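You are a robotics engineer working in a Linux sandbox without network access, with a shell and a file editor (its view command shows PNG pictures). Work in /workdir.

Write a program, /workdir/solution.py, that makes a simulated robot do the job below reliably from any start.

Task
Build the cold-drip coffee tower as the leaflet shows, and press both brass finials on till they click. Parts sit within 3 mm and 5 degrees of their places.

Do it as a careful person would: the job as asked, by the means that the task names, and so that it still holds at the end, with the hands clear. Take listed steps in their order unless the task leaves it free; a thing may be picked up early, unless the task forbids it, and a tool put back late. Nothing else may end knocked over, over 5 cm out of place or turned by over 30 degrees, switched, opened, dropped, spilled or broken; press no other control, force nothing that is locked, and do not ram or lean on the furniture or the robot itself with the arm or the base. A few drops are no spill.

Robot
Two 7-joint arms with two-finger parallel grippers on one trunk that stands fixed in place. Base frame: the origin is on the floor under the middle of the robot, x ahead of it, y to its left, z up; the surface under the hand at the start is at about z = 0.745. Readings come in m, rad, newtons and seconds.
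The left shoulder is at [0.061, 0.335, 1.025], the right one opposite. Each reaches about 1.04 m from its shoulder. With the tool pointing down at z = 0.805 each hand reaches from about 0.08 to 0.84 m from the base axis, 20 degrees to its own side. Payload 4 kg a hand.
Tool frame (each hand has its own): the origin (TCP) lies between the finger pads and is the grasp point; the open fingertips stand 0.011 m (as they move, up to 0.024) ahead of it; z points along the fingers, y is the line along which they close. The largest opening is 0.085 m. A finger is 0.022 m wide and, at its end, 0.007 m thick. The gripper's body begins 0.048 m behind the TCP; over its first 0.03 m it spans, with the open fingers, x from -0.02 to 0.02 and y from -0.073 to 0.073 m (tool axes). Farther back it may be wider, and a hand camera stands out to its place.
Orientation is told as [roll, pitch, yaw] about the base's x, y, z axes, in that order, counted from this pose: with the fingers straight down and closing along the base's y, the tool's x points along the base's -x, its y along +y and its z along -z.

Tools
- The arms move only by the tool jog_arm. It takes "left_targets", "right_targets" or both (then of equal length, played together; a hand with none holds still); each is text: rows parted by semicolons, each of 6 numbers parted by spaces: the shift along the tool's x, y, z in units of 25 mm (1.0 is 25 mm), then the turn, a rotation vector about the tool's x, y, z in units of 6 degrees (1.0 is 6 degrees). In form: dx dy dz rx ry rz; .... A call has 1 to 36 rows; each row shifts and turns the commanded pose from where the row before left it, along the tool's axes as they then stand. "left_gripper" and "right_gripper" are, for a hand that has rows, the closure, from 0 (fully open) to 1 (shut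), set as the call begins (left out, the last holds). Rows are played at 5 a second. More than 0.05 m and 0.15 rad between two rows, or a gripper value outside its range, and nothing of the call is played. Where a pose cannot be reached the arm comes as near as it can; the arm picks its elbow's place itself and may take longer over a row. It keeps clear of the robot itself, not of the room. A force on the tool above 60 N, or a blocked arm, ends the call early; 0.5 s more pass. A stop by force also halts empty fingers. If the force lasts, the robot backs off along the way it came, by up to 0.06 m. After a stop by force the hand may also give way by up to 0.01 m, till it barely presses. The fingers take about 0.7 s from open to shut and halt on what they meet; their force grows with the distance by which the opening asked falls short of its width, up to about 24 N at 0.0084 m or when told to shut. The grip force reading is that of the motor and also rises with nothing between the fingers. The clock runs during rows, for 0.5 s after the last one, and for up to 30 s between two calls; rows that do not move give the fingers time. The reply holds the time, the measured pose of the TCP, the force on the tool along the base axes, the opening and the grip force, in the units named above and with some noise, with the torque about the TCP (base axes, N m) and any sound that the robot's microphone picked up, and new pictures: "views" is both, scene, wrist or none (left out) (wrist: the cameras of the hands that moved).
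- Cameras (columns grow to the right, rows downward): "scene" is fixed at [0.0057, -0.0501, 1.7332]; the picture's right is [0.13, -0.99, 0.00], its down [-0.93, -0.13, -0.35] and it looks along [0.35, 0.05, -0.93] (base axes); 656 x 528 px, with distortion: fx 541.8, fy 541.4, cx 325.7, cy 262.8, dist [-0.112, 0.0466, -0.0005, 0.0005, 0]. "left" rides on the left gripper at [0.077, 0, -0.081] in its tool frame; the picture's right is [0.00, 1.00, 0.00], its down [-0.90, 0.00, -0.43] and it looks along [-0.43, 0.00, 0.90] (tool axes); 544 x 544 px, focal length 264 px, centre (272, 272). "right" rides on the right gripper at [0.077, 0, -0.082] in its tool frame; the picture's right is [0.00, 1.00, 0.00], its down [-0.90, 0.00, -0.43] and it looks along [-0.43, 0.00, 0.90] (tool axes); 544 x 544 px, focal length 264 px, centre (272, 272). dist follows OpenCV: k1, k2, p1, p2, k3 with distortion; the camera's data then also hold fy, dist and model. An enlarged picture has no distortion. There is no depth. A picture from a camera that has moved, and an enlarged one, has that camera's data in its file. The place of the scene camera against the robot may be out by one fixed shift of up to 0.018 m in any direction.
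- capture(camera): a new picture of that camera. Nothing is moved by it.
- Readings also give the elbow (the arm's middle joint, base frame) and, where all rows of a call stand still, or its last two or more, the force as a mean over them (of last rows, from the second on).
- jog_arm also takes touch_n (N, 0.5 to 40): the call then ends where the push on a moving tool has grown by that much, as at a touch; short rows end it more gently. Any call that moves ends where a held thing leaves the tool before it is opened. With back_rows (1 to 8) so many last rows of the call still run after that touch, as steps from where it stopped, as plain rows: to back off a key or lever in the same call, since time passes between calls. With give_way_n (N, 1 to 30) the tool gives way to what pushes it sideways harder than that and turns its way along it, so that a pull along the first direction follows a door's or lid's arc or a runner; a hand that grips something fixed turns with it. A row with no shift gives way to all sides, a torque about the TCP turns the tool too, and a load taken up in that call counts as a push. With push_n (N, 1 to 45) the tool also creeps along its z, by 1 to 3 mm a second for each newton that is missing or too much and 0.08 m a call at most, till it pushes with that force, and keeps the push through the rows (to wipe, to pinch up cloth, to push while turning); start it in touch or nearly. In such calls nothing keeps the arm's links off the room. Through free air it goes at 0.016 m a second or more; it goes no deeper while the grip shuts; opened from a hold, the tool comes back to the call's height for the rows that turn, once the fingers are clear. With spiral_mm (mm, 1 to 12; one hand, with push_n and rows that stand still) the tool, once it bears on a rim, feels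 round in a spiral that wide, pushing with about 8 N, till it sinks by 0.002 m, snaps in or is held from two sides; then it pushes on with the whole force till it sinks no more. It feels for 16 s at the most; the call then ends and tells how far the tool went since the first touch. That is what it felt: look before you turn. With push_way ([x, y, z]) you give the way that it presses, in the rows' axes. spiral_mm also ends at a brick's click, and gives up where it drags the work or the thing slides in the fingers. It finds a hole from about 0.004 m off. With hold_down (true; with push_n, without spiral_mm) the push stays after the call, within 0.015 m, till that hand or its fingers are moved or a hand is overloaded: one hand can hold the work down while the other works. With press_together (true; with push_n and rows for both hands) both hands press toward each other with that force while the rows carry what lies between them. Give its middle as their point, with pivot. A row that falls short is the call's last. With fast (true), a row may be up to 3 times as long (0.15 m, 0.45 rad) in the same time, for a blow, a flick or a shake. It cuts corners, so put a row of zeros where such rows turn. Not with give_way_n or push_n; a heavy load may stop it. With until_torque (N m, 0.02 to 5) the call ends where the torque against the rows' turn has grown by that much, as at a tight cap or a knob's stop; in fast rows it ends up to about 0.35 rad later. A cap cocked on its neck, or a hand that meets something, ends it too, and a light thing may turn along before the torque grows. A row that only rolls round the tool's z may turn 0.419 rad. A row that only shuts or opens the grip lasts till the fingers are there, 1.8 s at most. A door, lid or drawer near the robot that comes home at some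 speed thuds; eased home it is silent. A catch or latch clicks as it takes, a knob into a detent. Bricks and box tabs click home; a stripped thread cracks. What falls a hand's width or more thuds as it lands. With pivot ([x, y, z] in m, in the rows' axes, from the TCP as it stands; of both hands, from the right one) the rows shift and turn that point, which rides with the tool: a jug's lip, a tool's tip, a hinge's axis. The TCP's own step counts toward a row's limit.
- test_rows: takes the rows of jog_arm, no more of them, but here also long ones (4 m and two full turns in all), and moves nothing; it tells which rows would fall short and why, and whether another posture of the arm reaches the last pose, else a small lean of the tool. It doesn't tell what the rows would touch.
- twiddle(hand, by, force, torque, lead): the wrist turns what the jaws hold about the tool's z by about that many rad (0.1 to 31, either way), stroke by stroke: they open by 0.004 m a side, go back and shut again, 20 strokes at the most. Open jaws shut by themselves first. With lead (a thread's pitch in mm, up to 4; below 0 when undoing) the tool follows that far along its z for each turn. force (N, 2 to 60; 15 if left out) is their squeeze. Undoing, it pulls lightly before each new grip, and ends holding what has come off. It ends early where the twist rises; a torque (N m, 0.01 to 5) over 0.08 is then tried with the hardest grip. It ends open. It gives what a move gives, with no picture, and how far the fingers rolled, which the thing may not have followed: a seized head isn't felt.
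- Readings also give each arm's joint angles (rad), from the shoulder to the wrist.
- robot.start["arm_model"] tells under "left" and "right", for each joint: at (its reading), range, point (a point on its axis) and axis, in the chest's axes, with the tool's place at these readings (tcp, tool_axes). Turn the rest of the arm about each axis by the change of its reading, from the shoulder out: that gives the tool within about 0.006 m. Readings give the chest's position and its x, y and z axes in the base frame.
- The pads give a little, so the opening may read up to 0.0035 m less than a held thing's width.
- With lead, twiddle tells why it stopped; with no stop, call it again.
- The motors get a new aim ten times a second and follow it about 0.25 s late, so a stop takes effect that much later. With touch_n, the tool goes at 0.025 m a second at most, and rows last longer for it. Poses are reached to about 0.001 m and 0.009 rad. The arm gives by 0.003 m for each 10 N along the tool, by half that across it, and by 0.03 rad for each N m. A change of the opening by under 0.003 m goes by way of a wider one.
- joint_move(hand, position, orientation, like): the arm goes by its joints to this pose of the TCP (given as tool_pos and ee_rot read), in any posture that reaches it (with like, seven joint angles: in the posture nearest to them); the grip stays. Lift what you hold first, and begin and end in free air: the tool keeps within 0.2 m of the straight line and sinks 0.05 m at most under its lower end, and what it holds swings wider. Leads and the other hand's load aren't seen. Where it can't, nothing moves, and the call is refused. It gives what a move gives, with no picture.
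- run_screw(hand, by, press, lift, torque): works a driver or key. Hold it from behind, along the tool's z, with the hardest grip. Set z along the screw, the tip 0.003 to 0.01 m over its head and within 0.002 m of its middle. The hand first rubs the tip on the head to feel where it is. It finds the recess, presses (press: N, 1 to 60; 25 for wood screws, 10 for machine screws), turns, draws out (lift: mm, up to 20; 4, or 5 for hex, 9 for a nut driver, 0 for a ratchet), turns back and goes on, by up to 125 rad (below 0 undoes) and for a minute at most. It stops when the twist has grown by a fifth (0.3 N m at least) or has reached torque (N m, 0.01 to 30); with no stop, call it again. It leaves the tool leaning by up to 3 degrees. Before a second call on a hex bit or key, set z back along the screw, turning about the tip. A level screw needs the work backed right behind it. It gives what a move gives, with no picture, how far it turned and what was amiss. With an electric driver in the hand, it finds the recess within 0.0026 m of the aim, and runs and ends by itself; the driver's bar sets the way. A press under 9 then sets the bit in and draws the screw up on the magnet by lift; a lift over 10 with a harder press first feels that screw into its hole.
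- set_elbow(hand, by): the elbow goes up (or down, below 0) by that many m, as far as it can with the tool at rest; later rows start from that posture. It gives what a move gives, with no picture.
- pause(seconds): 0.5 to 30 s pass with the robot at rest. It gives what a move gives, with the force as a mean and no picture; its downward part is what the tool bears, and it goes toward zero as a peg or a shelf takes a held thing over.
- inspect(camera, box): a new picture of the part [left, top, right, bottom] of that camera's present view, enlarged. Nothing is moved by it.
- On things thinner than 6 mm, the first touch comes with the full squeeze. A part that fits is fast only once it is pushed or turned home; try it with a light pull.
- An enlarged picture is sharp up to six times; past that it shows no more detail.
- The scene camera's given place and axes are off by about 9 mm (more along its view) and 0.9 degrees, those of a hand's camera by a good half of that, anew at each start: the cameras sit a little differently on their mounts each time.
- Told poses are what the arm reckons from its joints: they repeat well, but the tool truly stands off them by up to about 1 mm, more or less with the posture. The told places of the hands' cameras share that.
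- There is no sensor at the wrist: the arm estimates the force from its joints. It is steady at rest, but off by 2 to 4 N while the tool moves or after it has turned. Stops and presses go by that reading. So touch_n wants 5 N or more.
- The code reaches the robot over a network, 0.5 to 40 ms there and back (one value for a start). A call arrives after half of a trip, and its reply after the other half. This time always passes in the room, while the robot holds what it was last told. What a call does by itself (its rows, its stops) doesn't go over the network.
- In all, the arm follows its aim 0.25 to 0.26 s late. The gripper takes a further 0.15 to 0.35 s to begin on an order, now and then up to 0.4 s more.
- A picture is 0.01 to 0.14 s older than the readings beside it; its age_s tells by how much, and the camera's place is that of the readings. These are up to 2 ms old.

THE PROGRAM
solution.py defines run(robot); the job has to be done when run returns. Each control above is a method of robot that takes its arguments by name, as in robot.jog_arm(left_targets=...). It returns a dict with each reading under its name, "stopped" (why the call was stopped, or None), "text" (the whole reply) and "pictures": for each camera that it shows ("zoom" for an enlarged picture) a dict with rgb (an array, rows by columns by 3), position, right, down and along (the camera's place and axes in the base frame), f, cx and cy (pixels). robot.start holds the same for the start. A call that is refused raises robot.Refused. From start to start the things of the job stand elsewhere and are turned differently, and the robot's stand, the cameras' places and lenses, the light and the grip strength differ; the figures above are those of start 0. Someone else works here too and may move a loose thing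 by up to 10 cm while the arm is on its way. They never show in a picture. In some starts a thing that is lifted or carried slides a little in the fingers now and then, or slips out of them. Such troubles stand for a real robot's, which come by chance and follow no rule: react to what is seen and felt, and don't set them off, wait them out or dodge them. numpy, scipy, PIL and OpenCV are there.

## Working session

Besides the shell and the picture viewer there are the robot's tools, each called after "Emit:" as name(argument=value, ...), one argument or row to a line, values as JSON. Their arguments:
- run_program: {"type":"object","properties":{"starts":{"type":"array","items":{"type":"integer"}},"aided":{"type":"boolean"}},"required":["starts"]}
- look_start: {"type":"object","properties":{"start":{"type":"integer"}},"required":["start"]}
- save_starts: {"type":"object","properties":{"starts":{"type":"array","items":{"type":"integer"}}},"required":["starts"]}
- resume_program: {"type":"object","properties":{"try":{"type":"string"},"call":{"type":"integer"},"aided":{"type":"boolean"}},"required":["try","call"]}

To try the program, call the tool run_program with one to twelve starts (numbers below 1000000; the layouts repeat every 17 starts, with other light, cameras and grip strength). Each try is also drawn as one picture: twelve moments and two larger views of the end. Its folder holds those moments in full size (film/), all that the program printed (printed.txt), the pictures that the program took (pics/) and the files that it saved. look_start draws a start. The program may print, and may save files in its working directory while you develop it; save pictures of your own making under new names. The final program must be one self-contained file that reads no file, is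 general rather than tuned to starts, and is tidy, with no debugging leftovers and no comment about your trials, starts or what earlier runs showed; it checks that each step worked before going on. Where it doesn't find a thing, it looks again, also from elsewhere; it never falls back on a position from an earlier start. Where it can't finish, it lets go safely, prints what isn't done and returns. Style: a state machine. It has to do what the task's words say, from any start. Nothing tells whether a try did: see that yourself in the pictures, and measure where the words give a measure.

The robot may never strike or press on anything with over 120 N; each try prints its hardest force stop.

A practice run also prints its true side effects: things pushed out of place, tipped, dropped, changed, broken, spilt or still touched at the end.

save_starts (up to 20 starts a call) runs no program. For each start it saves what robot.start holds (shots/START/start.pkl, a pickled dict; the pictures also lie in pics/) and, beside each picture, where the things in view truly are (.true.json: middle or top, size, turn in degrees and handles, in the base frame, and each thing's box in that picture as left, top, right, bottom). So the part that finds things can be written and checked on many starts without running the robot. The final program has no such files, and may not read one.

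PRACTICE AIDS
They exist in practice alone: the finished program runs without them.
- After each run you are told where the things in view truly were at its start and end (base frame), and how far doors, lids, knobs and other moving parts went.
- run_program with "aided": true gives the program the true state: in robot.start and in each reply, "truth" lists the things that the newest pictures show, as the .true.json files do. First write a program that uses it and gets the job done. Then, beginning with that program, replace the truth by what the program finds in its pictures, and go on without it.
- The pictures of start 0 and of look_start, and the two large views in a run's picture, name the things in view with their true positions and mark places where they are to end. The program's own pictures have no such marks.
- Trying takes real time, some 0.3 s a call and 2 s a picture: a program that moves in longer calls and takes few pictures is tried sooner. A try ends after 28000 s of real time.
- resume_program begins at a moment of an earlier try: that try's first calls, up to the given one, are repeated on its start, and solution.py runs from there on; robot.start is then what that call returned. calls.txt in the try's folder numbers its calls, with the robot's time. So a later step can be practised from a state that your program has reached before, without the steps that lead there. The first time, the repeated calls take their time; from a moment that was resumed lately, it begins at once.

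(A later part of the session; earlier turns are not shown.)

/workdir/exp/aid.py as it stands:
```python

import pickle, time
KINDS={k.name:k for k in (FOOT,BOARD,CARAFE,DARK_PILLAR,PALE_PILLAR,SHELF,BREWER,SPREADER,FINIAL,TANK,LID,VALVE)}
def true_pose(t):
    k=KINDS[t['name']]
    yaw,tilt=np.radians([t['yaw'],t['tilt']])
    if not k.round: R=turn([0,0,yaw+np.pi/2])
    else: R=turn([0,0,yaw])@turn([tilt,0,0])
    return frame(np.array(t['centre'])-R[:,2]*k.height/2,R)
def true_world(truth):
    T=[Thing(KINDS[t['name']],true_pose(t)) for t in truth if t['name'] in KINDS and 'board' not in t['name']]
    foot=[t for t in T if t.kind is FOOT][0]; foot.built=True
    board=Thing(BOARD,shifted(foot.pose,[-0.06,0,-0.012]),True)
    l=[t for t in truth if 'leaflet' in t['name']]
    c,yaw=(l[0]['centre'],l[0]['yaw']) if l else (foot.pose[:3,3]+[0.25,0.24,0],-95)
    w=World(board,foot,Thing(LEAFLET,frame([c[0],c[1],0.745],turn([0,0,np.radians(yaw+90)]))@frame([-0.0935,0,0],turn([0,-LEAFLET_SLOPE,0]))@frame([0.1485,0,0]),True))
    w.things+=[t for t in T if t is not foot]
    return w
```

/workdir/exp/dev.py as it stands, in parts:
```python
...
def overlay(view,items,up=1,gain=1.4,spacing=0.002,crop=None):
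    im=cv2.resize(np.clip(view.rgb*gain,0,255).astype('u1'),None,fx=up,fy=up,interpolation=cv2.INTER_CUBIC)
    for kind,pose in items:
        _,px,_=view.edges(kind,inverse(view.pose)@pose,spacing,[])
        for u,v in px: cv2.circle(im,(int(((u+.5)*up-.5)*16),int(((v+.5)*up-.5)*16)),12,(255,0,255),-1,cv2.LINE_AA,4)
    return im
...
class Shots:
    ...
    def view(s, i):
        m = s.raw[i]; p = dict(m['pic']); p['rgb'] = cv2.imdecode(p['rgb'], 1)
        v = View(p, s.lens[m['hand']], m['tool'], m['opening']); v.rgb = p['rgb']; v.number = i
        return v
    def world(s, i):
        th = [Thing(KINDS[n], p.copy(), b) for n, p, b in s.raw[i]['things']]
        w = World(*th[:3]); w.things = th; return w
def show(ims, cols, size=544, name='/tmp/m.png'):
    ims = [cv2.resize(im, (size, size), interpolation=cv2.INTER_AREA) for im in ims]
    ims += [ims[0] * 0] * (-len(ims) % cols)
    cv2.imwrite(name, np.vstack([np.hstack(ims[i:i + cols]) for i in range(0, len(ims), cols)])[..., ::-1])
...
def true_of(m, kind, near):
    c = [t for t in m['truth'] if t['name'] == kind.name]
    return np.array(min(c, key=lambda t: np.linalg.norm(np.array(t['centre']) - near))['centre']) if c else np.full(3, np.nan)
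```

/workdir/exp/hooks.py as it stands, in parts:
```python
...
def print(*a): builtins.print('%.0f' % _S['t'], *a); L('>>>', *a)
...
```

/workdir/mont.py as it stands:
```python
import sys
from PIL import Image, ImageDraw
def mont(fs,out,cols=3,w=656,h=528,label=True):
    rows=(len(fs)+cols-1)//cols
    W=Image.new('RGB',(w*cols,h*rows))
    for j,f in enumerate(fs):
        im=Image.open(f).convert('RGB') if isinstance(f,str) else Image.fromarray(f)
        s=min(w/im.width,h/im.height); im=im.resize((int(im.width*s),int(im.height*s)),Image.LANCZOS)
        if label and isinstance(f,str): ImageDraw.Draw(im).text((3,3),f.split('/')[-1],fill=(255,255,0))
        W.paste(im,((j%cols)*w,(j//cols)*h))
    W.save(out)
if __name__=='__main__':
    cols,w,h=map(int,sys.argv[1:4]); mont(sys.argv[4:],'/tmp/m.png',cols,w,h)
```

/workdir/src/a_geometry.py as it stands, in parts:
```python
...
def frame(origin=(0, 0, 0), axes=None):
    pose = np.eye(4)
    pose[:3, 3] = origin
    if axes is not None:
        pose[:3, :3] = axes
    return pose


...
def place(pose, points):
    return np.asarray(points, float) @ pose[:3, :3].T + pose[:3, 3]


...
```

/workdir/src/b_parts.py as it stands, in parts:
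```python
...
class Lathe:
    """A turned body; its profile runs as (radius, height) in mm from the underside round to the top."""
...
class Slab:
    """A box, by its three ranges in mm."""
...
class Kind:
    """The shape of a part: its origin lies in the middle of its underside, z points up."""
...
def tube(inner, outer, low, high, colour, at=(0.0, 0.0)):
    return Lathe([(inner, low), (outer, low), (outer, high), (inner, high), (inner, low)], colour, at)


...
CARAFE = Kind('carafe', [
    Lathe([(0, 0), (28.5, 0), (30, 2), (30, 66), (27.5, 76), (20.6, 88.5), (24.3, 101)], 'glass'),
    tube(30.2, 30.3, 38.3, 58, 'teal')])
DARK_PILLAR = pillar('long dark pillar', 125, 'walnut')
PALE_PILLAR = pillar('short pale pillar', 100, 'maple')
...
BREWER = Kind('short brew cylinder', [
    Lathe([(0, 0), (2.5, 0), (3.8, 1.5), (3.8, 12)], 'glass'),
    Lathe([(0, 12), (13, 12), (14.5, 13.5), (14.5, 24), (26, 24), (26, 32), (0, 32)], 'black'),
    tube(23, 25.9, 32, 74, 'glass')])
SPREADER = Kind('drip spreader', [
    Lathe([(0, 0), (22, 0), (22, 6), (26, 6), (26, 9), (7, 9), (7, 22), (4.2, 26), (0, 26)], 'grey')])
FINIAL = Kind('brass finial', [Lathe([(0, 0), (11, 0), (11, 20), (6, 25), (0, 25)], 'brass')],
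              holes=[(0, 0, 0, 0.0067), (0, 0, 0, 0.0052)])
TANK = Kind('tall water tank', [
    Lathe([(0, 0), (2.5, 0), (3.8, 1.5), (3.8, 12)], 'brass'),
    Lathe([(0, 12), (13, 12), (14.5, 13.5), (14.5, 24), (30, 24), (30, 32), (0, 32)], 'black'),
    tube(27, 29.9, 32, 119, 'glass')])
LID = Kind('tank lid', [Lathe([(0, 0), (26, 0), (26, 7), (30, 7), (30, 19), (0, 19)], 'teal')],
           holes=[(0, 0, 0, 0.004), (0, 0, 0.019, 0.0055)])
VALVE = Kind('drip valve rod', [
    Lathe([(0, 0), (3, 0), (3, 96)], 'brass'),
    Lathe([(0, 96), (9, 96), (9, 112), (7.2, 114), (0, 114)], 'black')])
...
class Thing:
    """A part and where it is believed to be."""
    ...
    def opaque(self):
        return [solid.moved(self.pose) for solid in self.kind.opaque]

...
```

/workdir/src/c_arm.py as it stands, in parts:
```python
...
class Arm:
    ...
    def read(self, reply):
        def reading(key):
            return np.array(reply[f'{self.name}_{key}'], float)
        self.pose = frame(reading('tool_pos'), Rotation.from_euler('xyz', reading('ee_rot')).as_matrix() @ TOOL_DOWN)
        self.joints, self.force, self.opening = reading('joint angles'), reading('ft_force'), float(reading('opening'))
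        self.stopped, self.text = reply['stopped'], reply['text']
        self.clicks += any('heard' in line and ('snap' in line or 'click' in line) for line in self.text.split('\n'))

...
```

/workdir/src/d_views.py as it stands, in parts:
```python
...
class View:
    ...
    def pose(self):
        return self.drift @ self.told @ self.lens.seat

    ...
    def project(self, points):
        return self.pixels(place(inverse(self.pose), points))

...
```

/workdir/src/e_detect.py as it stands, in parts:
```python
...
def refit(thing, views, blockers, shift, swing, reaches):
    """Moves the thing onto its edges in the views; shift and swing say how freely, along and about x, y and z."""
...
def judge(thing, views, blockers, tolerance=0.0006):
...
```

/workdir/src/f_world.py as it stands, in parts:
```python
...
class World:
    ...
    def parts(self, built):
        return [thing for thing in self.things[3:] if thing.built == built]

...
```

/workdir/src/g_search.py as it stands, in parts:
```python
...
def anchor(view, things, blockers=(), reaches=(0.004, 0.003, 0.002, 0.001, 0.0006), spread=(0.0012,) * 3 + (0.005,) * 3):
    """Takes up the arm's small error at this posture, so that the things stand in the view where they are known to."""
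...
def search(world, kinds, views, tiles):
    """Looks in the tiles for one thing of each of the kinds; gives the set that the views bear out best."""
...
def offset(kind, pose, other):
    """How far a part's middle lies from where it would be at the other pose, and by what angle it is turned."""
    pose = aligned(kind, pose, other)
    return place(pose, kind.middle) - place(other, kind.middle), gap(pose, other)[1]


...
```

```bash
cd /workdir; for s in 30 31; do cut -c1-420 runs/015_start$s/log.txt; done; cat > exp/brief.sh <<'E'
#!/bin/bash
# brief log: leaves out the lines that are unremarkable
python3 - "$@" <<'P'
import sys,re,glob
import numpy as np
for a in sys.argv[1:]:
  for f in sorted(glob.glob('/workdir/runs/%s*/log.txt'%a)):
    print('==',f.split('/')[-2])
    for l in open(f):
        l=l.rstrip(); w=l.split()
        if len(w)<2: continue
        nums=lambda key:np.array(re.search(key+r' \[([^\]]*)\]',l).group(1).split(),float)
        if w[1]=='identify' and float(w[3])>0.1: continue
        if w[1]=='confirm' and w[2]=='True': continue
        if w[1]=='calibrate' and float(w[2])>0.55: continue
        if w[1]=='gauge' and np.abs(nums('slid')).max()<2.5 and float(re.search(r'([\d.]+) deg',l).group(1))<2: continue
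        if w[1]=='down' and np.abs(nums('down')).max()<2.2 and 'NO TOUCH' not in l: continue
        if w[1]=='misfit' and float(re.search(r'\] ([\d.]+|inf) \[',l).group(1))<0.7: continue
        if w[1] in('WAKE','ORIENT','PRESS','VERIFY','FINISH') or 'heard: snap' in l: continue
        if w[1]=='PLAN': l=re.sub(r' bearers [1-9]','',l).replace('cost ','c').replace('call ','#'); l=re.sub(r'(long|short|tall water|tower|brass|drip|tank(?= lid)) ','',l); l=re.sub(r' cpu \d+','',l).replace(', ',',').replace('True','T').replace('False','F')
        if w[1]=='search': l=l[:400]
        print(re.sub(' +',' ',l))
P
E
chmod +x exp/brief.sh; exp/brief.sh 015_start21
```

```text
    0 WAKE call 0
   20 ORIENT call 6
   46   calibrate 0.68 [444.2 -75.2 758. ]
   66   calibrate 0.74 [445.5 -75.6 757.9]
   83   calibrate 0.71 [447.3 -75.2 757.5]
   99   calibrate 0.72 [446.4 -74.6 758. ]
   99 SURVEY call 81
   99   search cpu 37 10 ['carafe', 'short brew cylinder', 'drip spreader', 'brass finial', 'brass finial', 'tall water tank', 'tank lid'] [('carafe', [0.319, 0.202, 0.811], 0), ('short brew cylinder', [0.365, 0.302, 0.783], 1), ('drip spreader', [0.435, 0.075, 0.773], 2), ('brass finial', [0.573, -0.149, 0.762], 11), ('brass finial', [0.554, -0.34, 0.758], 4), ('tall water tank', [0.385, -0.301, 0.818], 0), ('tank l
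   99 PLAN 0 carafe [0.319, 0.202, 0.808] right (45.0, True) cost 4.3 89/45 134/44 bearers 1 cpu 6 call 81
  136   identify #21 0.20 tilt 6
  136   confirm False [ 0.4 -0.3  5.2] err [0.7 0.1 6.2] tilt 7/0
  136 PLAN 0 carafe [0.32, 0.202, 0.813] right (45.0, True) cost 4.9 116/50 134/44 bearers 1 cpu 8 call 88
  148   identify #23 0.15 tilt 6
  148   confirm True [ 0.2 -0.2  0.7] err [ 1.  -0.1  6.9] tilt 7/0
  152   identify #24 0.19 tilt 1
  152   confirm False [-0.1  0.9 -5. ] err [0.7 1.  1.2] tilt 0/0
  152 PLAN 0 carafe [0.32, 0.203, 0.808] right (45.0, True) cost 4.2 89/45 134/44 bearers 1 cpu 6 call 97
  165   identify #26 0.21 tilt 7
  165   confirm False [-0. -1.  5.] err [ 0.6 -0.   6.3] tilt 7/0
  165 PLAN 0 carafe [0.32, 0.202, 0.813] right (45.0, True) cost 4.9 116/50 134/44 bearers 1 cpu 9 call 103
  178   identify #28 0.15 tilt 6
  178   confirm True [0.2 0.  0.7] err [ 0.8 -0.   6.9] tilt 7/0
  182   identify #29 0.19 tilt 1
  182   confirm False [-0.1  1.1 -5. ] err [0.5 1.  1.2] tilt 0/0
  182 PLAN 0 carafe [0.32, 0.203, 0.808] right (45.0, True) cost 4.2 89/45 134/44 bearers 1 cpu 4 call 112
  193   identify #31 0.21 tilt 7
  193   confirm False [ 0.2 -1.   5. ] err [0.8 0.1 6.3] tilt 7/0
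  193 PLAN 0 carafe [0.32, 0.202, 0.813] right (45.0, True) cost 4.9 116/50 134/44 bearers 1 cpu 8 call 118
  205   identify #33 0.16 tilt 6
  205   confirm True [ 0.1 -0.2  0.5] err [ 0.9 -0.1  6.7] tilt 7/0
  209   identify #34 0.19 tilt 1
  209   confirm False [-0.1  0.6 -5. ] err [0.7 0.7 1.2] tilt 0/0
  209 PLAN 0 carafe [0.32, 0.203, 0.808] right (45.0, True) cost 4.2 89/45 134/44 bearers 1 cpu 4 call 127
  220   identify #36 0.21 tilt 7
  220   confirm False [-0.1 -0.6  4.8] err [0.6 0.1 6.1] tilt 7/0
  220 PLAN 0 carafe [0.32, 0.202, 0.813] right (45.0, True) cost 4.9 116/50 134/44 bearers 1 cpu 7 call 133
  231   identify #38 0.14 tilt 6
  231   confirm True [ 0.2 -0.3  0.5] err [ 0.8 -0.1  6.6] tilt 7/0
  235   identify #39 0.20 tilt 1
  235   confirm False [ 0.   0.5 -4.8] err [0.6 0.6 1.2] tilt 0/0
  235 PLAN 0 carafe [0.32, 0.203, 0.808] right (45.0, True) cost 4.2 89/45 134/44 bearers 1 cpu 5 call 142
  247   identify #41 0.21 tilt 6
  247   confirm False [ 0.  -0.6  5.3] err [0.6 0.1 6.5] tilt 7/0
  247 PLAN 0 carafe [0.32, 0.202, 0.814] right (45.0, True) cost 4.2 89/45 134/44 bearers 1 cpu 0 call 148
  247 FINISH call 148
  255 >>> Not done: carafe, long dark pillar, long dark pillar, tower shelf, short brew cylinder, drip spreader, short pale pillar, short pale pillar, tower shelf, brass finial, brass finial, tall water tank, tank lid, drip valve rod
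  255 END calls 153 shots 42 cpu 133
    0 WAKE call 0
   20 ORIENT call 6
   49   calibrate 0.66 [445.3 -26.6 757.1]
   64   calibrate 0.70 [444.8 -25.8 757.2]
   82   calibrate 0.74 [443.9 -23.5 757.2]
  101   calibrate 0.76 [443.5 -23.9 757.7]
  101 SURVEY call 80
  101   search cpu 37 10 ['carafe', 'short brew cylinder', 'drip spreader', 'brass finial', 'brass finial', 'tall water tank', 'tank lid'] [('carafe', [0.486, 0.296, 0.811], 0), ('short brew cylinder', [0.272, 0.262, 0.795], 1), ('drip spreader', [0.416, 0.164, 0.772], 0), ('brass finial', [0.252, -0.303, 0.773], 3), ('brass finial', [0.556, -0.041, 0.759], 2), ('tall water tank', [0.388, -0.327, 0.818], 0), ('tank l
  101 PLAN 0 carafe [0.486, 0.296, 0.807] left (45.0, True) cost 4.7 -105/44 29/44 bearers 1 cpu 5 call 80
  144   identify #21 0.31 tilt 1
  144   confirm False [ 0.7 -0.1  5.7] err [0.7 0.4 6.2] tilt 0/0
  144 PLAN 0 carafe [0.487, 0.296, 0.813] left (45.0, True) cost 4.6 -105/45 29/44 bearers 1 cpu 4 call 91
  151   identify #23 0.31 tilt 1
  151   confirm True [-0.  -0.2 -0.1] err [0.7 0.2 6.1] tilt 0/0
  156   identify #24 0.27 tilt 1
  156   confirm False [-1.3 -2.1 -5.7] err [-0.5 -1.8  0.5] tilt 0/0
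  156 PLAN 0 carafe [0.485, 0.294, 0.808] left (45.0, True) cost 4.7 -105/45 29/44 bearers 1 cpu 5 call 100
  166   identify #26 0.29 tilt 1
  166   confirm False [1.3 2.1 5.6] err [0.8 0.3 6.1] tilt 0/0
  166 PLAN 0 carafe [0.487, 0.296, 0.813] left (45.0, True) cost 4.6 -105/45 29/44 bearers 1 cpu 5 call 105
  174   identify #28 0.30 tilt 1
  174   confirm True [ 0.1 -0.1  0.1] err [0.8 0.3 6.3] tilt 0/0
  179   identify #29 0.26 tilt 1
  179   confirm False [-1.2 -1.9 -5.6] err [-0.4 -1.6  0.6] tilt 0/0
  179 PLAN 0 carafe [0.486, 0.294, 0.808] left (45.0, True) cost 4.7 -105/45 29/44 bearers 1 cpu 5 call 114
  188   identify #31 0.30 tilt 1
  188   confirm False [1.2 1.9 5.7] err [0.8 0.3 6.3] tilt 0/0
  188 PLAN 0 carafe [0.487, 0.296, 0.813] left (45.0, True) cost 4.6 -105/45 29/44 bearers 1 cpu 3 call 119
  195   identify #33 0.28 tilt 1
  195   confirm True [-0.2  0.  -0. ] err [0.7 0.3 6.3] tilt 0/0
  199   identify #34 0.25 tilt 1
  199   confirm False [-1.3 -1.9 -5.8] err [-0.5 -1.6  0.6] tilt 0/0
  199 PLAN 0 carafe [0.486, 0.294, 0.808] left (45.0, True) cost 4.7 -105/45 29/44 bearers 1 cpu 5 call 128
  210   identify #36 0.28 tilt 0
  210   confirm False [1.2 1.9 5.5] err [0.8 0.3 6.1] tilt 0/0
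  210 PLAN 0 carafe [0.487, 0.296, 0.813] left (45.0, True) cost 4.6 -105/45 29/44 bearers 1 cpu 5 call 133
  218   identify #38 0.29 tilt 0
  218   confirm True [-0.1 -0.   0.2] err [0.7 0.3 6.2] tilt 0/0
  222   identify #39 0.27 tilt 1
  222   confirm False [-1.3 -2.  -5.5] err [-0.5 -1.7  0.5] tilt 0/0
  222 PLAN 0 carafe [0.485, 0.294, 0.808] left (45.0, True) cost 4.7 -105/45 29/44 bearers 1 cpu 4 call 142
  231   identify #41 0.31 tilt 1
  231   confirm False [1.1 2.  5.8] err [0.6 0.3 6.4] tilt 0/0
  231 PLAN 0 carafe [0.487, 0.296, 0.813] left (45.0, True) cost 4.7 -105/45 29/44 bearers 1 cpu 0 call 147
  231 FINISH call 147
  238 >>> Not done: carafe, long dark pillar, long dark pillar, tower shelf, short brew cylinder, drip spreader, short pale pillar, short pale pillar, tower shelf, brass finial, brass finial, tall water tank, tank lid, drip valve rod
  238 END calls 151 shots 42 cpu 119
== 015_start21
 30 >>> Setback: the foot and the leaflet are not both in sight
 30 RECOVER call 14
 114 SURVEY call 90
 114 search cpu 37 10 ['carafe', 'short brew cylinder', 'drip spreader', 'brass finial', 'brass finial', 'tall water tank', 'tank lid'] [('carafe', [0.714, 0.336, 0.81], 0), ('short brew cylinder', [0.621, 0.263, 0.794], 1), ('drip spreader', [0.688, 0.421, 0.76], 4), ('brass finial', [0.714, -0.238, 0.771], 3), ('brass finial', [0.493, -0.34, 0.757], 2), ('tall water tank', [0.81, -0.148, 0.80
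 114 PLAN 0 carafe [0.714,0.336,0.807] left (60.0,T) c2.8 -75/59 15/59 #90
 187 down [ 0.6 -0.5 3.1] F [ 0.2 -0.1 0.5] open 59.6
 196 down [ 0.6 -0.3 3. ] F [ 1.4 -0.4 2.5] open 59.6
 204 down [-0.3 0.4 3.5] F [ 1.7 -0.1 1.5] open 59.6
 213 down [1.8 0.1 2.9] F [-0.6 -0.4 1.1] open 59.6
 217 misfit carafe [35] 1.00 [-0.7 -0.1 3. ] 0.4 err [0.5 0.1 0.8] tilt 0/0
 240 PLAN 1 dark pillar [0.741,0.185,0.832] left (52.5,T) c2.6 44/52 -74/52 #155
 285 PLAN 2 dark pillar [0.741,0.247,0.832] left (60.0,T) c3.7 -74/60 15/59 #182
 331 PLAN 3 shelf [0.535,-0.1,0.774] left (22.5,T) c2.5 -89/22 -89/22 #208
 369 down [ 0.1 -0. 2.8] F [ 0.7 -1. 3.6] open 56.1
 372 PLAN 4 brew cylinder [0.621,0.264,0.794] left (45.0,T) c2.2 45/45 -89/45 #233
 422 PLAN 5 spreader [0.689,0.423,0.758] left (15.0,T) c5.7 -89/15 -14/14 #259
 469 PLAN 6 pale pillar [0.741,-0.195,0.82] right (45.0,T) c3.3 60/45 75/44 #287
 501 escape left
 542 PLAN 7 pale pillar [0.741,-0.135,0.82] right (45.0,T) c3.1 30/44 60/44 #314
 584 PLAN 8 shelf [0.535,0.15,0.774] left (37.5,T) c4.2 -89/37 -89/37 #336
 633 PLAN 9 finial [0.493,-0.34,0.757] right (30.0,T) c6.6 59/29 30/29 #366
 703 PLAN 10 finial [0.714,-0.239,0.769] right (15.0,T) c6.5 105/14 30/14 #399
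 772 PLAN 11 tank [0.811,-0.147,0.804] right (60.0,T) c3.0 75/60 0/59 #433
 828 PLAN 12 lid [0.6,-0.276,0.766] right (30.0,T) c6.5 134/29 30/29 #461
 879 escape right
 903 PLAN 13 valve rod [0.535,-0.266,0.816] right (52.5,T) c6.1 -74/52 45/52 #490
 998 >>> The tower is built and both finials clicked.
 998 END calls 543 shots 122 cpu 269
```

```bash
cd /workdir && cat > /tmp/a.py <<'E'
exec(open('exp/dev.py').read())
ims=[]
for run,idx in (('015_start21',(36,37,38)),('015_start31',(21,24)),('015_start30',(21,))):
  S=Shots(run)
  for i in idx:
    m=S.raw[i]; v=S.view(i); W=S.world(i); c=true_of(m,CARAFE,0)
    anchor(v,[W.foot,W.board])
    t=Thing(CARAFE,frame(c-CARAFE.middle)); refit(t,[v],[],(0.003,0.003,0.0001),0.0002,(0.003,0.002,0.001,0.0006))
    px=v.project(place(t.pose,CARAFE.skin)); ce=((px.min(0)+px.max(0))/2); h=np.ptp(px,axis=0).max()/2+8
    im=overlay(v,[(CARAFE,t.pose)],up=4,spacing=0.004,gain=1.2); x,y=(ce*4).astype(int); h=int(h*4)
    im=np.pad(im,((h,h),(h,h),(0,0))); ims.append(im[y:y+2*h,x:x+2*h]); print(run,i,m['state'],v.rgb.shape)
show(ims,3,600)
E
python3 /tmp/a.py
```

```text
015_start21 36 check (544, 544, 3)
015_start21 37 check (544, 544, 3)
015_start21 38 check (544, 544, 3)
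015_start31 21 overlook (544, 544, 3)
015_start31 24 approach (544, 544, 3)
015_start30 21 overlook (544, 544, 3)
```

View /tmp/m.png

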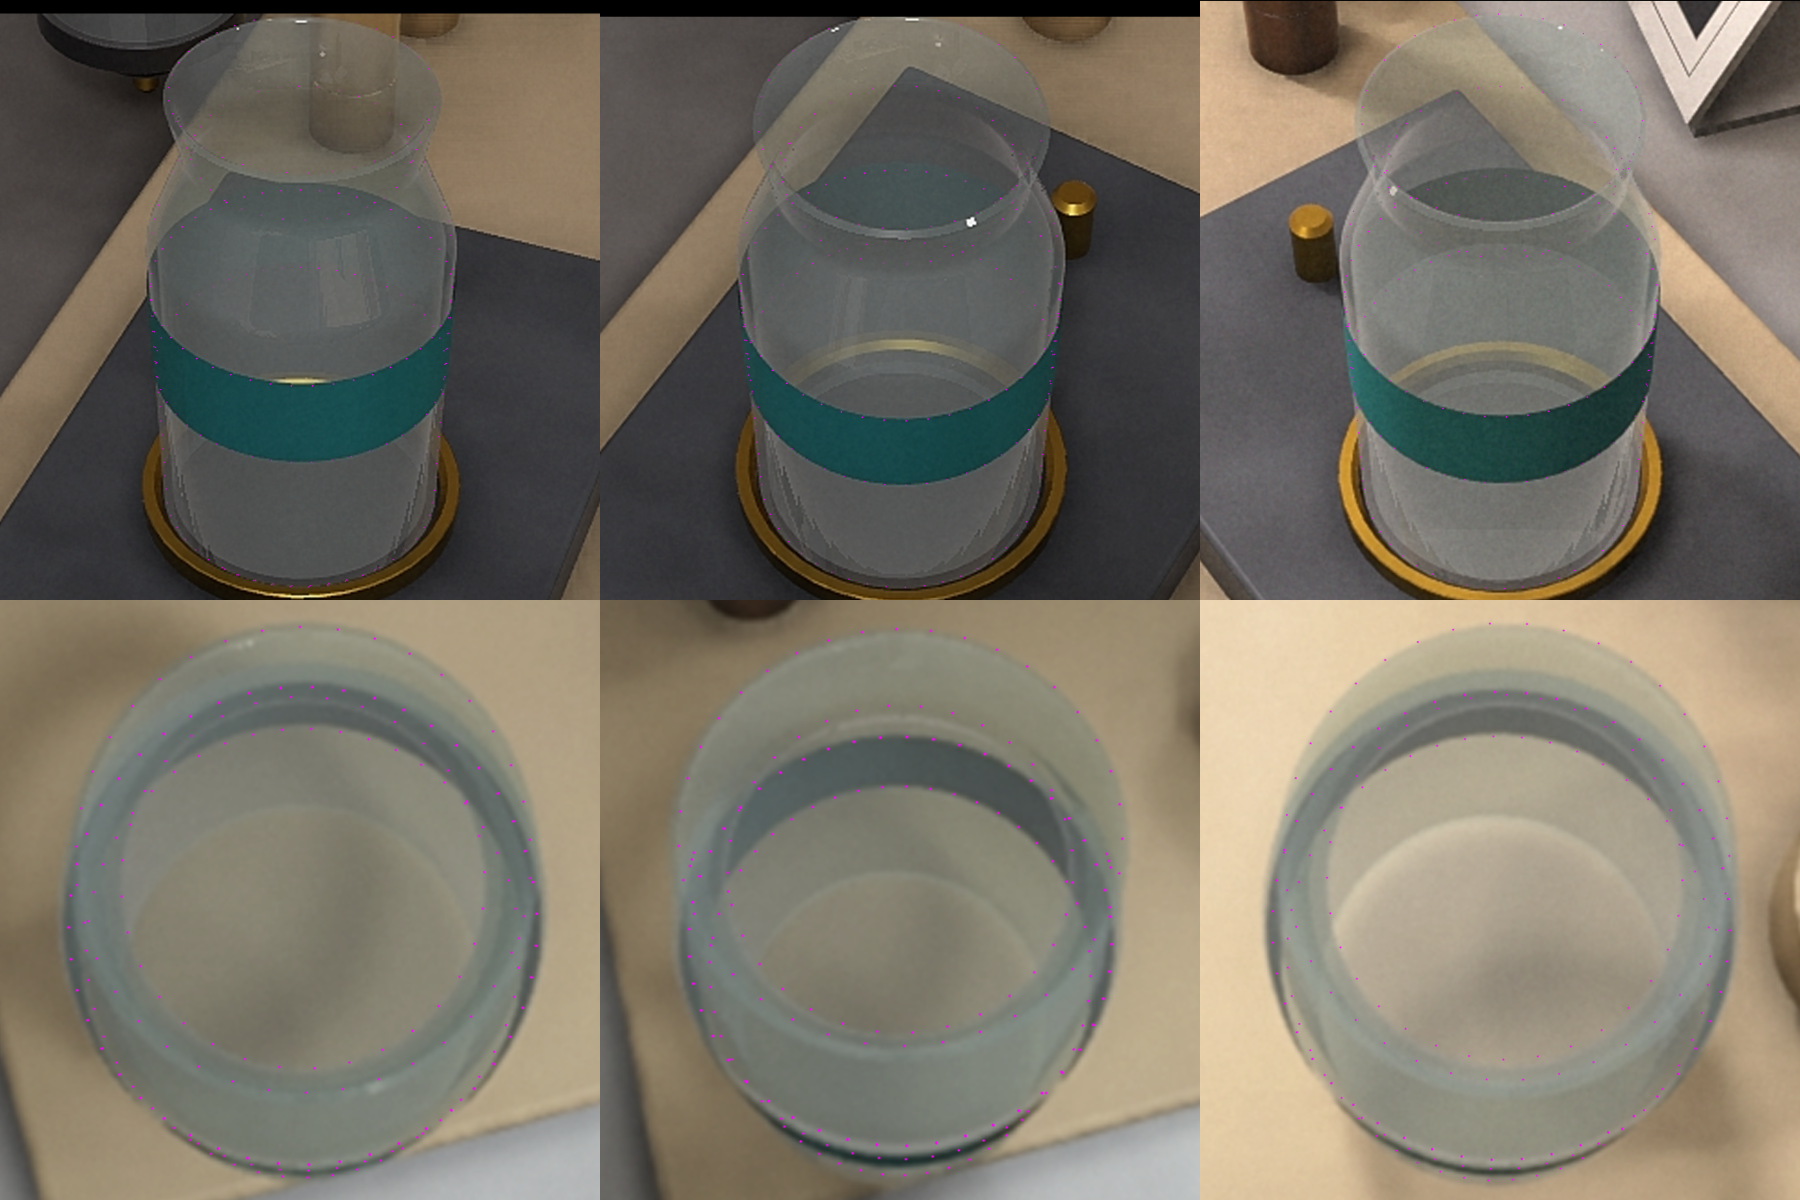

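```bash
cd /workdir && cat > /tmp/a.py <<'E'
exec(open('exp/dev.py').read())
data=[]
for run,idx in (('015_start21',(28,29,30,35,36,37,38,39)),('015_start31',(21,23,24)),('015_start30',(21,23,24)),('014',(21,22,25,89,90,91,92))):
  S=Shots(run)
  for i in idx:
    m=S.raw[i]; v=S.view(i); W=S.world(i); c=true_of(m,CARAFE,0)
    if np.isnan(c[0]) or m['load']: continue
    z={807:0.757,827:0.777}.get(round(c[2]*1000)); 
    if z is None: print('skip',run,i,c); continue
    z+=W.foot.pose[2,3]-0.757
    if m['state']=='check' or m['state']=='recover': anchor(v,[W.foot,W.board])
    bl=W.opaque([t for t in W.things if t.kind is CARAFE])
    data.append([v,frame((c[0],c[1],z)),bl,run,i])
def mk(p):
    return Kind('carafe',[Lathe([(0,0),(p['r']-1.5,0),(p['r'],2),(p['r'],p['z1']),(p['r2'],p['z2']),(p['rn'],p['zn']),(p['rl'],p['zl'])]+([(p['rl']-p['t'],p['zl'])] if p['t'] else []),'glass'),tube(p['rb']-0.1,p['rb'],p['b0'],p['b1'],'teal')])
p=dict(r=30,z1=66,r2=27.5,z2=76,rn=20.6,zn=88.5,rl=24.3,zl=101,rb=30.3,b0=38.3,b1=58,t=0)
def score(p,fitit=False):
    k=mk(p); out=[]
    for d in data:
        t=Thing(k,d[1])
        if fitit: refit(t,[d[0]],d[2],(0.003,0.003,0.0001),0.0002,(0.003,0.002,0.001,0.0006,0.0004)); d[1]=t.pose
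        out.append(judge(t,[d[0]],d[2],0.0004).edges)
    return np.mean(out)
for it in range(3):
    best=score(p,True); print(it,best,p)
    for key in ('rl','zl','rn','zn','r','rb','b0','b1','r2','z2','z1'):
        for step in ((0.6,-0.6,0.25,-0.25) if key[0]=='r' else (1.2,-1.2,0.4,-0.4)):
            q=dict(p); q[key]=round(q[key]+step,2); s=score(q)
            if s>best: best,p=s,q
print(best,p)
for t in (1,1.5,2,2.5): print(t,score(dict(p,t=t)))
k=mk(p)
for d in data:
    t=Thing(k,d[1]); refit(t,[d[0]],d[2],0.005,0.12,(0.004,0.002,0.001,0.0007)); s,a=offset(k,t.pose,d[1]); print(d[3],d[4],s*1000,'%.1f'%np.degrees(a))
E
time python3 /tmp/a.py
```

```text
0 0.5347420901509055 {'r': 30, 'z1': 66, 'r2': 27.5, 'z2': 76, 'rn': 20.6, 'zn': 88.5, 'rl': 24.3, 'zl': 101, 'rb': 30.3, 'b0': 38.3, 'b1': 58, 't': 0}
1 0.6441416486588711 {'r': 30.35, 'z1': 67.6, 'r2': 28.1, 'z2': 76, 'rn': 20.85, 'zn': 86.9, 'rl': 24.3, 'zl': 101, 'rb': 30.55, 'b0': 39.5, 'b1': 58.8, 't': 0}
2 0.6653438446558451 {'r': 30.35, 'z1': 68.8, 'r2': 28.1, 'z2': 76, 'rn': 20.85, 'zn': 86.1, 'rl': 24.55, 'zl': 101, 'rb': 30.8, 'b0': 39.5, 'b1': 59.2, 't': 0}
0.6666158089319298 {'r': 30.35, 'z1': 68.8, 'r2': 28.1, 'z2': 76, 'rn': 20.6, 'zn': 86.1, 'rl': 24.55, 'zl': 101, 'rb': 30.8, 'b0': 39.5, 'b1': 59.2, 't': 0}
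1 0.6269885525272026
1.5 0.6274742658513465
2 0.6271758415974493
2.5 0.6262062794711283
015_start21 35 [-0.19 -0.05  0.38] 0.1
015_start21 36 [-0.19  0.5   0.49] 0.4
015_start21 37 [-0.13  0.18  0.29] 0.3
015_start21 38 [-0.15 -0.18  0.23] 0.2
015_start21 39 [-0.13 -0.19  0.24] 0.2
015_start31 21 [0.03 0.07 0.25] 0.1
015_start31 23 [ 0.03  0.03 -0.18] 0.1
015_start31 24 [0.06 0.16 0.37] 0.2
015_start30 21 [-0.01  0.29 -0.95] 0.8
015_start30 23 [-0.08  0.15 -0.4 ] 0.8
015_start30 24 [-0.07  0.23 -0.71] 1.1
014 21 [-0.05 -0.21 -0.9 ] 0.4
014 22 [-0.06 -0.22 -0.72] 0.3
014 25 [-0.29  0.08  1.1 ] 0.6
014 89 [ 0.44  0.01 -0.26] 1.8
014 90 [-0.32  0.61  1.63] 0.2
014 91 [-0.03 -0.19  0.14] 1.2
014 92 [-0.15 -0.27  0.69] 0.3
real	0m25.029s
user	0m25.033s
sys	0m0.214s
```

```bash
cd /workdir && python3 - <<'E'
def sub(f,a,b):
    s=open(f).read(); assert s.count(a)==1,(f,a,s.count(a)); open(f,'w').write(s.replace(a,b))
sub('src/b_parts.py',"(28.5, 0), (30, 2), (30, 66), (27.5, 76), (20.6, 88.5), (24.3, 101)], 'glass'),\n    tube(30.2, 30.3, 38.3, 58, 'teal')])","(28.8, 0), (30.3, 2), (30.3, 68.8), (28.1, 76), (20.7, 86.1), (24.55, 101)], 'glass'),\n    tube(30.6, 30.7, 39.5, 59.2, 'teal')])")
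E
cat > exp/dims2.py <<'E'
exec(open('/workdir/exp/dev.py').read())
def gather(kind, runs):
    data=[]
    for run in runs:
        S=Shots(run)
        for i,m in enumerate(S.raw):
            if m['state'] not in ('overlook','approach','check','verify') or m['load'] or m['target'] is None: continue
            W=S.world(i)
            for t in W.things:
                if t.kind is not kind or (t is not W.things[m['target']] and m['state']!='verify'): continue
                if m['state']=='overlook' and S.raw[i-1]['state']!='overlook': continue
                v=S.view(i)
                if m['state'] in('check','verify'): anchor(v,[W.foot,W.board]+[x for x in W.parts(True) if x is not t])
                bl=W.opaque([t]); refit(t,[v],bl,(0.003,0.003,0.0001),(0.0002,0.0002,0.05),(0.003,0.002,0.001,0.0006,0.0004))
                j=judge(t,[v],bl,0.0008)
                if j.merit>0 and j.exposure>0.4: data.append([v,t.pose,bl,run,i])
    return data
def variant(kind,key,step):
    axis,val=key; bodies=[]
    for l in kind.lathes:
        pr=l.profile*1000; pr[np.abs(pr[:,axis]-val)<1e-6,axis]+=step; bodies.append(Lathe(pr,l.colour,l.at))
    return Kind(kind.name,bodies+[Slab(s.spans*1000,s.colour) for s in kind.slabs],kind.holes)
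for kind in (DARK_PILLAR,PALE_PILLAR,BREWER,SPREADER,FINIAL,TANK,LID,VALVE):
    data=gather(kind,sys.argv[1:])
    def score(k,fitit=False):
        out=[]
        for d in data:
            t=Thing(k,d[1])
            if fitit: refit(t,[d[0]],d[2],(0.001,0.001,0.0001),0.0002,(0.001,0.0006,0.0004)); d[1]=t.pose
            out.append(judge(t,[d[0]],d[2],0.0004).edges)
        return np.mean(out)
    def free(k):
        out=[]
        for d in data:
            t=Thing(k,d[1]); refit(t,[d[0]],d[2],0.005,0.12,(0.004,0.002,0.001,0.0007)); out.append(offset(k,t.pose,d[1])[0][2]*1000)
        return 'z %.1f+-%.1f'%(np.mean(out),np.std(out))
    k=kind; first=score(k); f0=free(k)
    for it in range(2):
        best=score(k,True)
        for axis in (0,1):
            for val in sorted({round(x*1000,6) for l in k.lathes for x in l.profile[:,axis]}-{0}):
                if axis==1 and abs(val-k.height*1000)<1e-3: continue
                for step in ((0.5,-0.5,0.2,-0.2) if axis==0 else (1,-1,0.4,-0.4)):
                    q=variant(k,(axis,val),step); s=score(q)
                    if s>best+0.003: best,k,val=s,q,val+step
    print(kind.name,len(data),'%.2f -> %.2f'%(first,best),f0,free(k))
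    for a,b in zip(kind.lathes,k.lathes): print('   ',[tuple(np.round(x*1000,2).tolist()) for x in b.profile])
E
time OMP_NUM_THREADS=1 python3 exp/dims2.py 014 015_start21
```

```text
long dark pillar 13 0.74 -> 0.79 z -1.5+-0.8 z 0.1+-1.0
    [(0.0, 0.0), (11.8, 0.0), (11.8, 125.0), (0.0, 125.0)]
    [(0.0, 125.0), (4.7, 125.0), (4.7, 150.5), (3.5, 151.0), (0.0, 151.0)]
short pale pillar 19 0.73 -> 0.75 z 0.6+-1.4 z 1.0+-1.2
    [(0.0, 0.0), (12.0, 0.0), (12.0, 100.0), (0.0, 100.0)]
    [(0.0, 100.0), (4.7, 100.0), (4.7, 124.5), (3.5, 126.0), (0.0, 126.0)]
short brew cylinder 12 0.64 -> 0.68 z 0.8+-1.5 z 0.6+-0.9
    [(0.0, 0.0), (2.5, 0.0), (3.8, 1.5), (3.8, 12.0)]
    [(0.0, 12.0), (13.0, 12.0), (14.5, 13.5), (14.5, 25.0), (26.0, 25.0), (26.0, 32.0), (0.0, 32.0)]
    [(23.0, 32.0), (26.2, 32.0), (26.2, 74.0), (23.0, 74.0), (23.0, 32.0)]
drip spreader 8 0.72 -> 0.75 z -0.6+-0.9 z -0.5+-1.0
    [(0.0, 0.0), (22.0, 0.0), (22.0, 8.8), (26.0, 8.8), (26.0, 9.0), (7.0, 9.0), (7.0, 22.0), (4.0, 26.0), (0.0, 26.0)]
brass finial 24 0.76 -> 0.76 z -0.5+-1.3 z -0.5+-1.3
    [(0.0, 0.0), (11.0, 0.0), (11.0, 20.0), (6.0, 25.0), (0.0, 25.0)]
tall water tank 15 0.60 -> 0.62 z 0.2+-1.1 z -0.1+-1.1
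    [(0.0, 0.0), (2.5, 0.0), (3.8, 1.5), (3.8, 12.0)]
    [(0.0, 12.0), (13.0, 12.0), (14.5, 13.5), (14.5, 24.4), (30.0, 24.4), (30.0, 32.0), (0.0, 32.0)]
    [(27.2, 32.0), (30.1, 32.0), (30.1, 119.0), (27.2, 119.0), (27.2, 32.0)]
tank lid 14 0.78 -> 0.80 z -0.1+-0.7 z -0.0+-0.6
    [(0.0, 0.0), (25.5, 0.0), (25.5, 7.0), (30.0, 7.0), (30.0, 19.0), (0.0, 19.0)]
drip valve rod 13 0.69 -> 0.73 z -0.8+-0.6 z 0.5+-0.8
    [(0.0, 0.0), (2.8, 0.0), (2.8, 96.0)]
    [(0.0, 96.0), (8.8, 96.0), (8.8, 111.6), (7.0, 114.0), (0.0, 114.0)]
real	2m13.589s
user	2m13.887s
sys	0m0.540s
```

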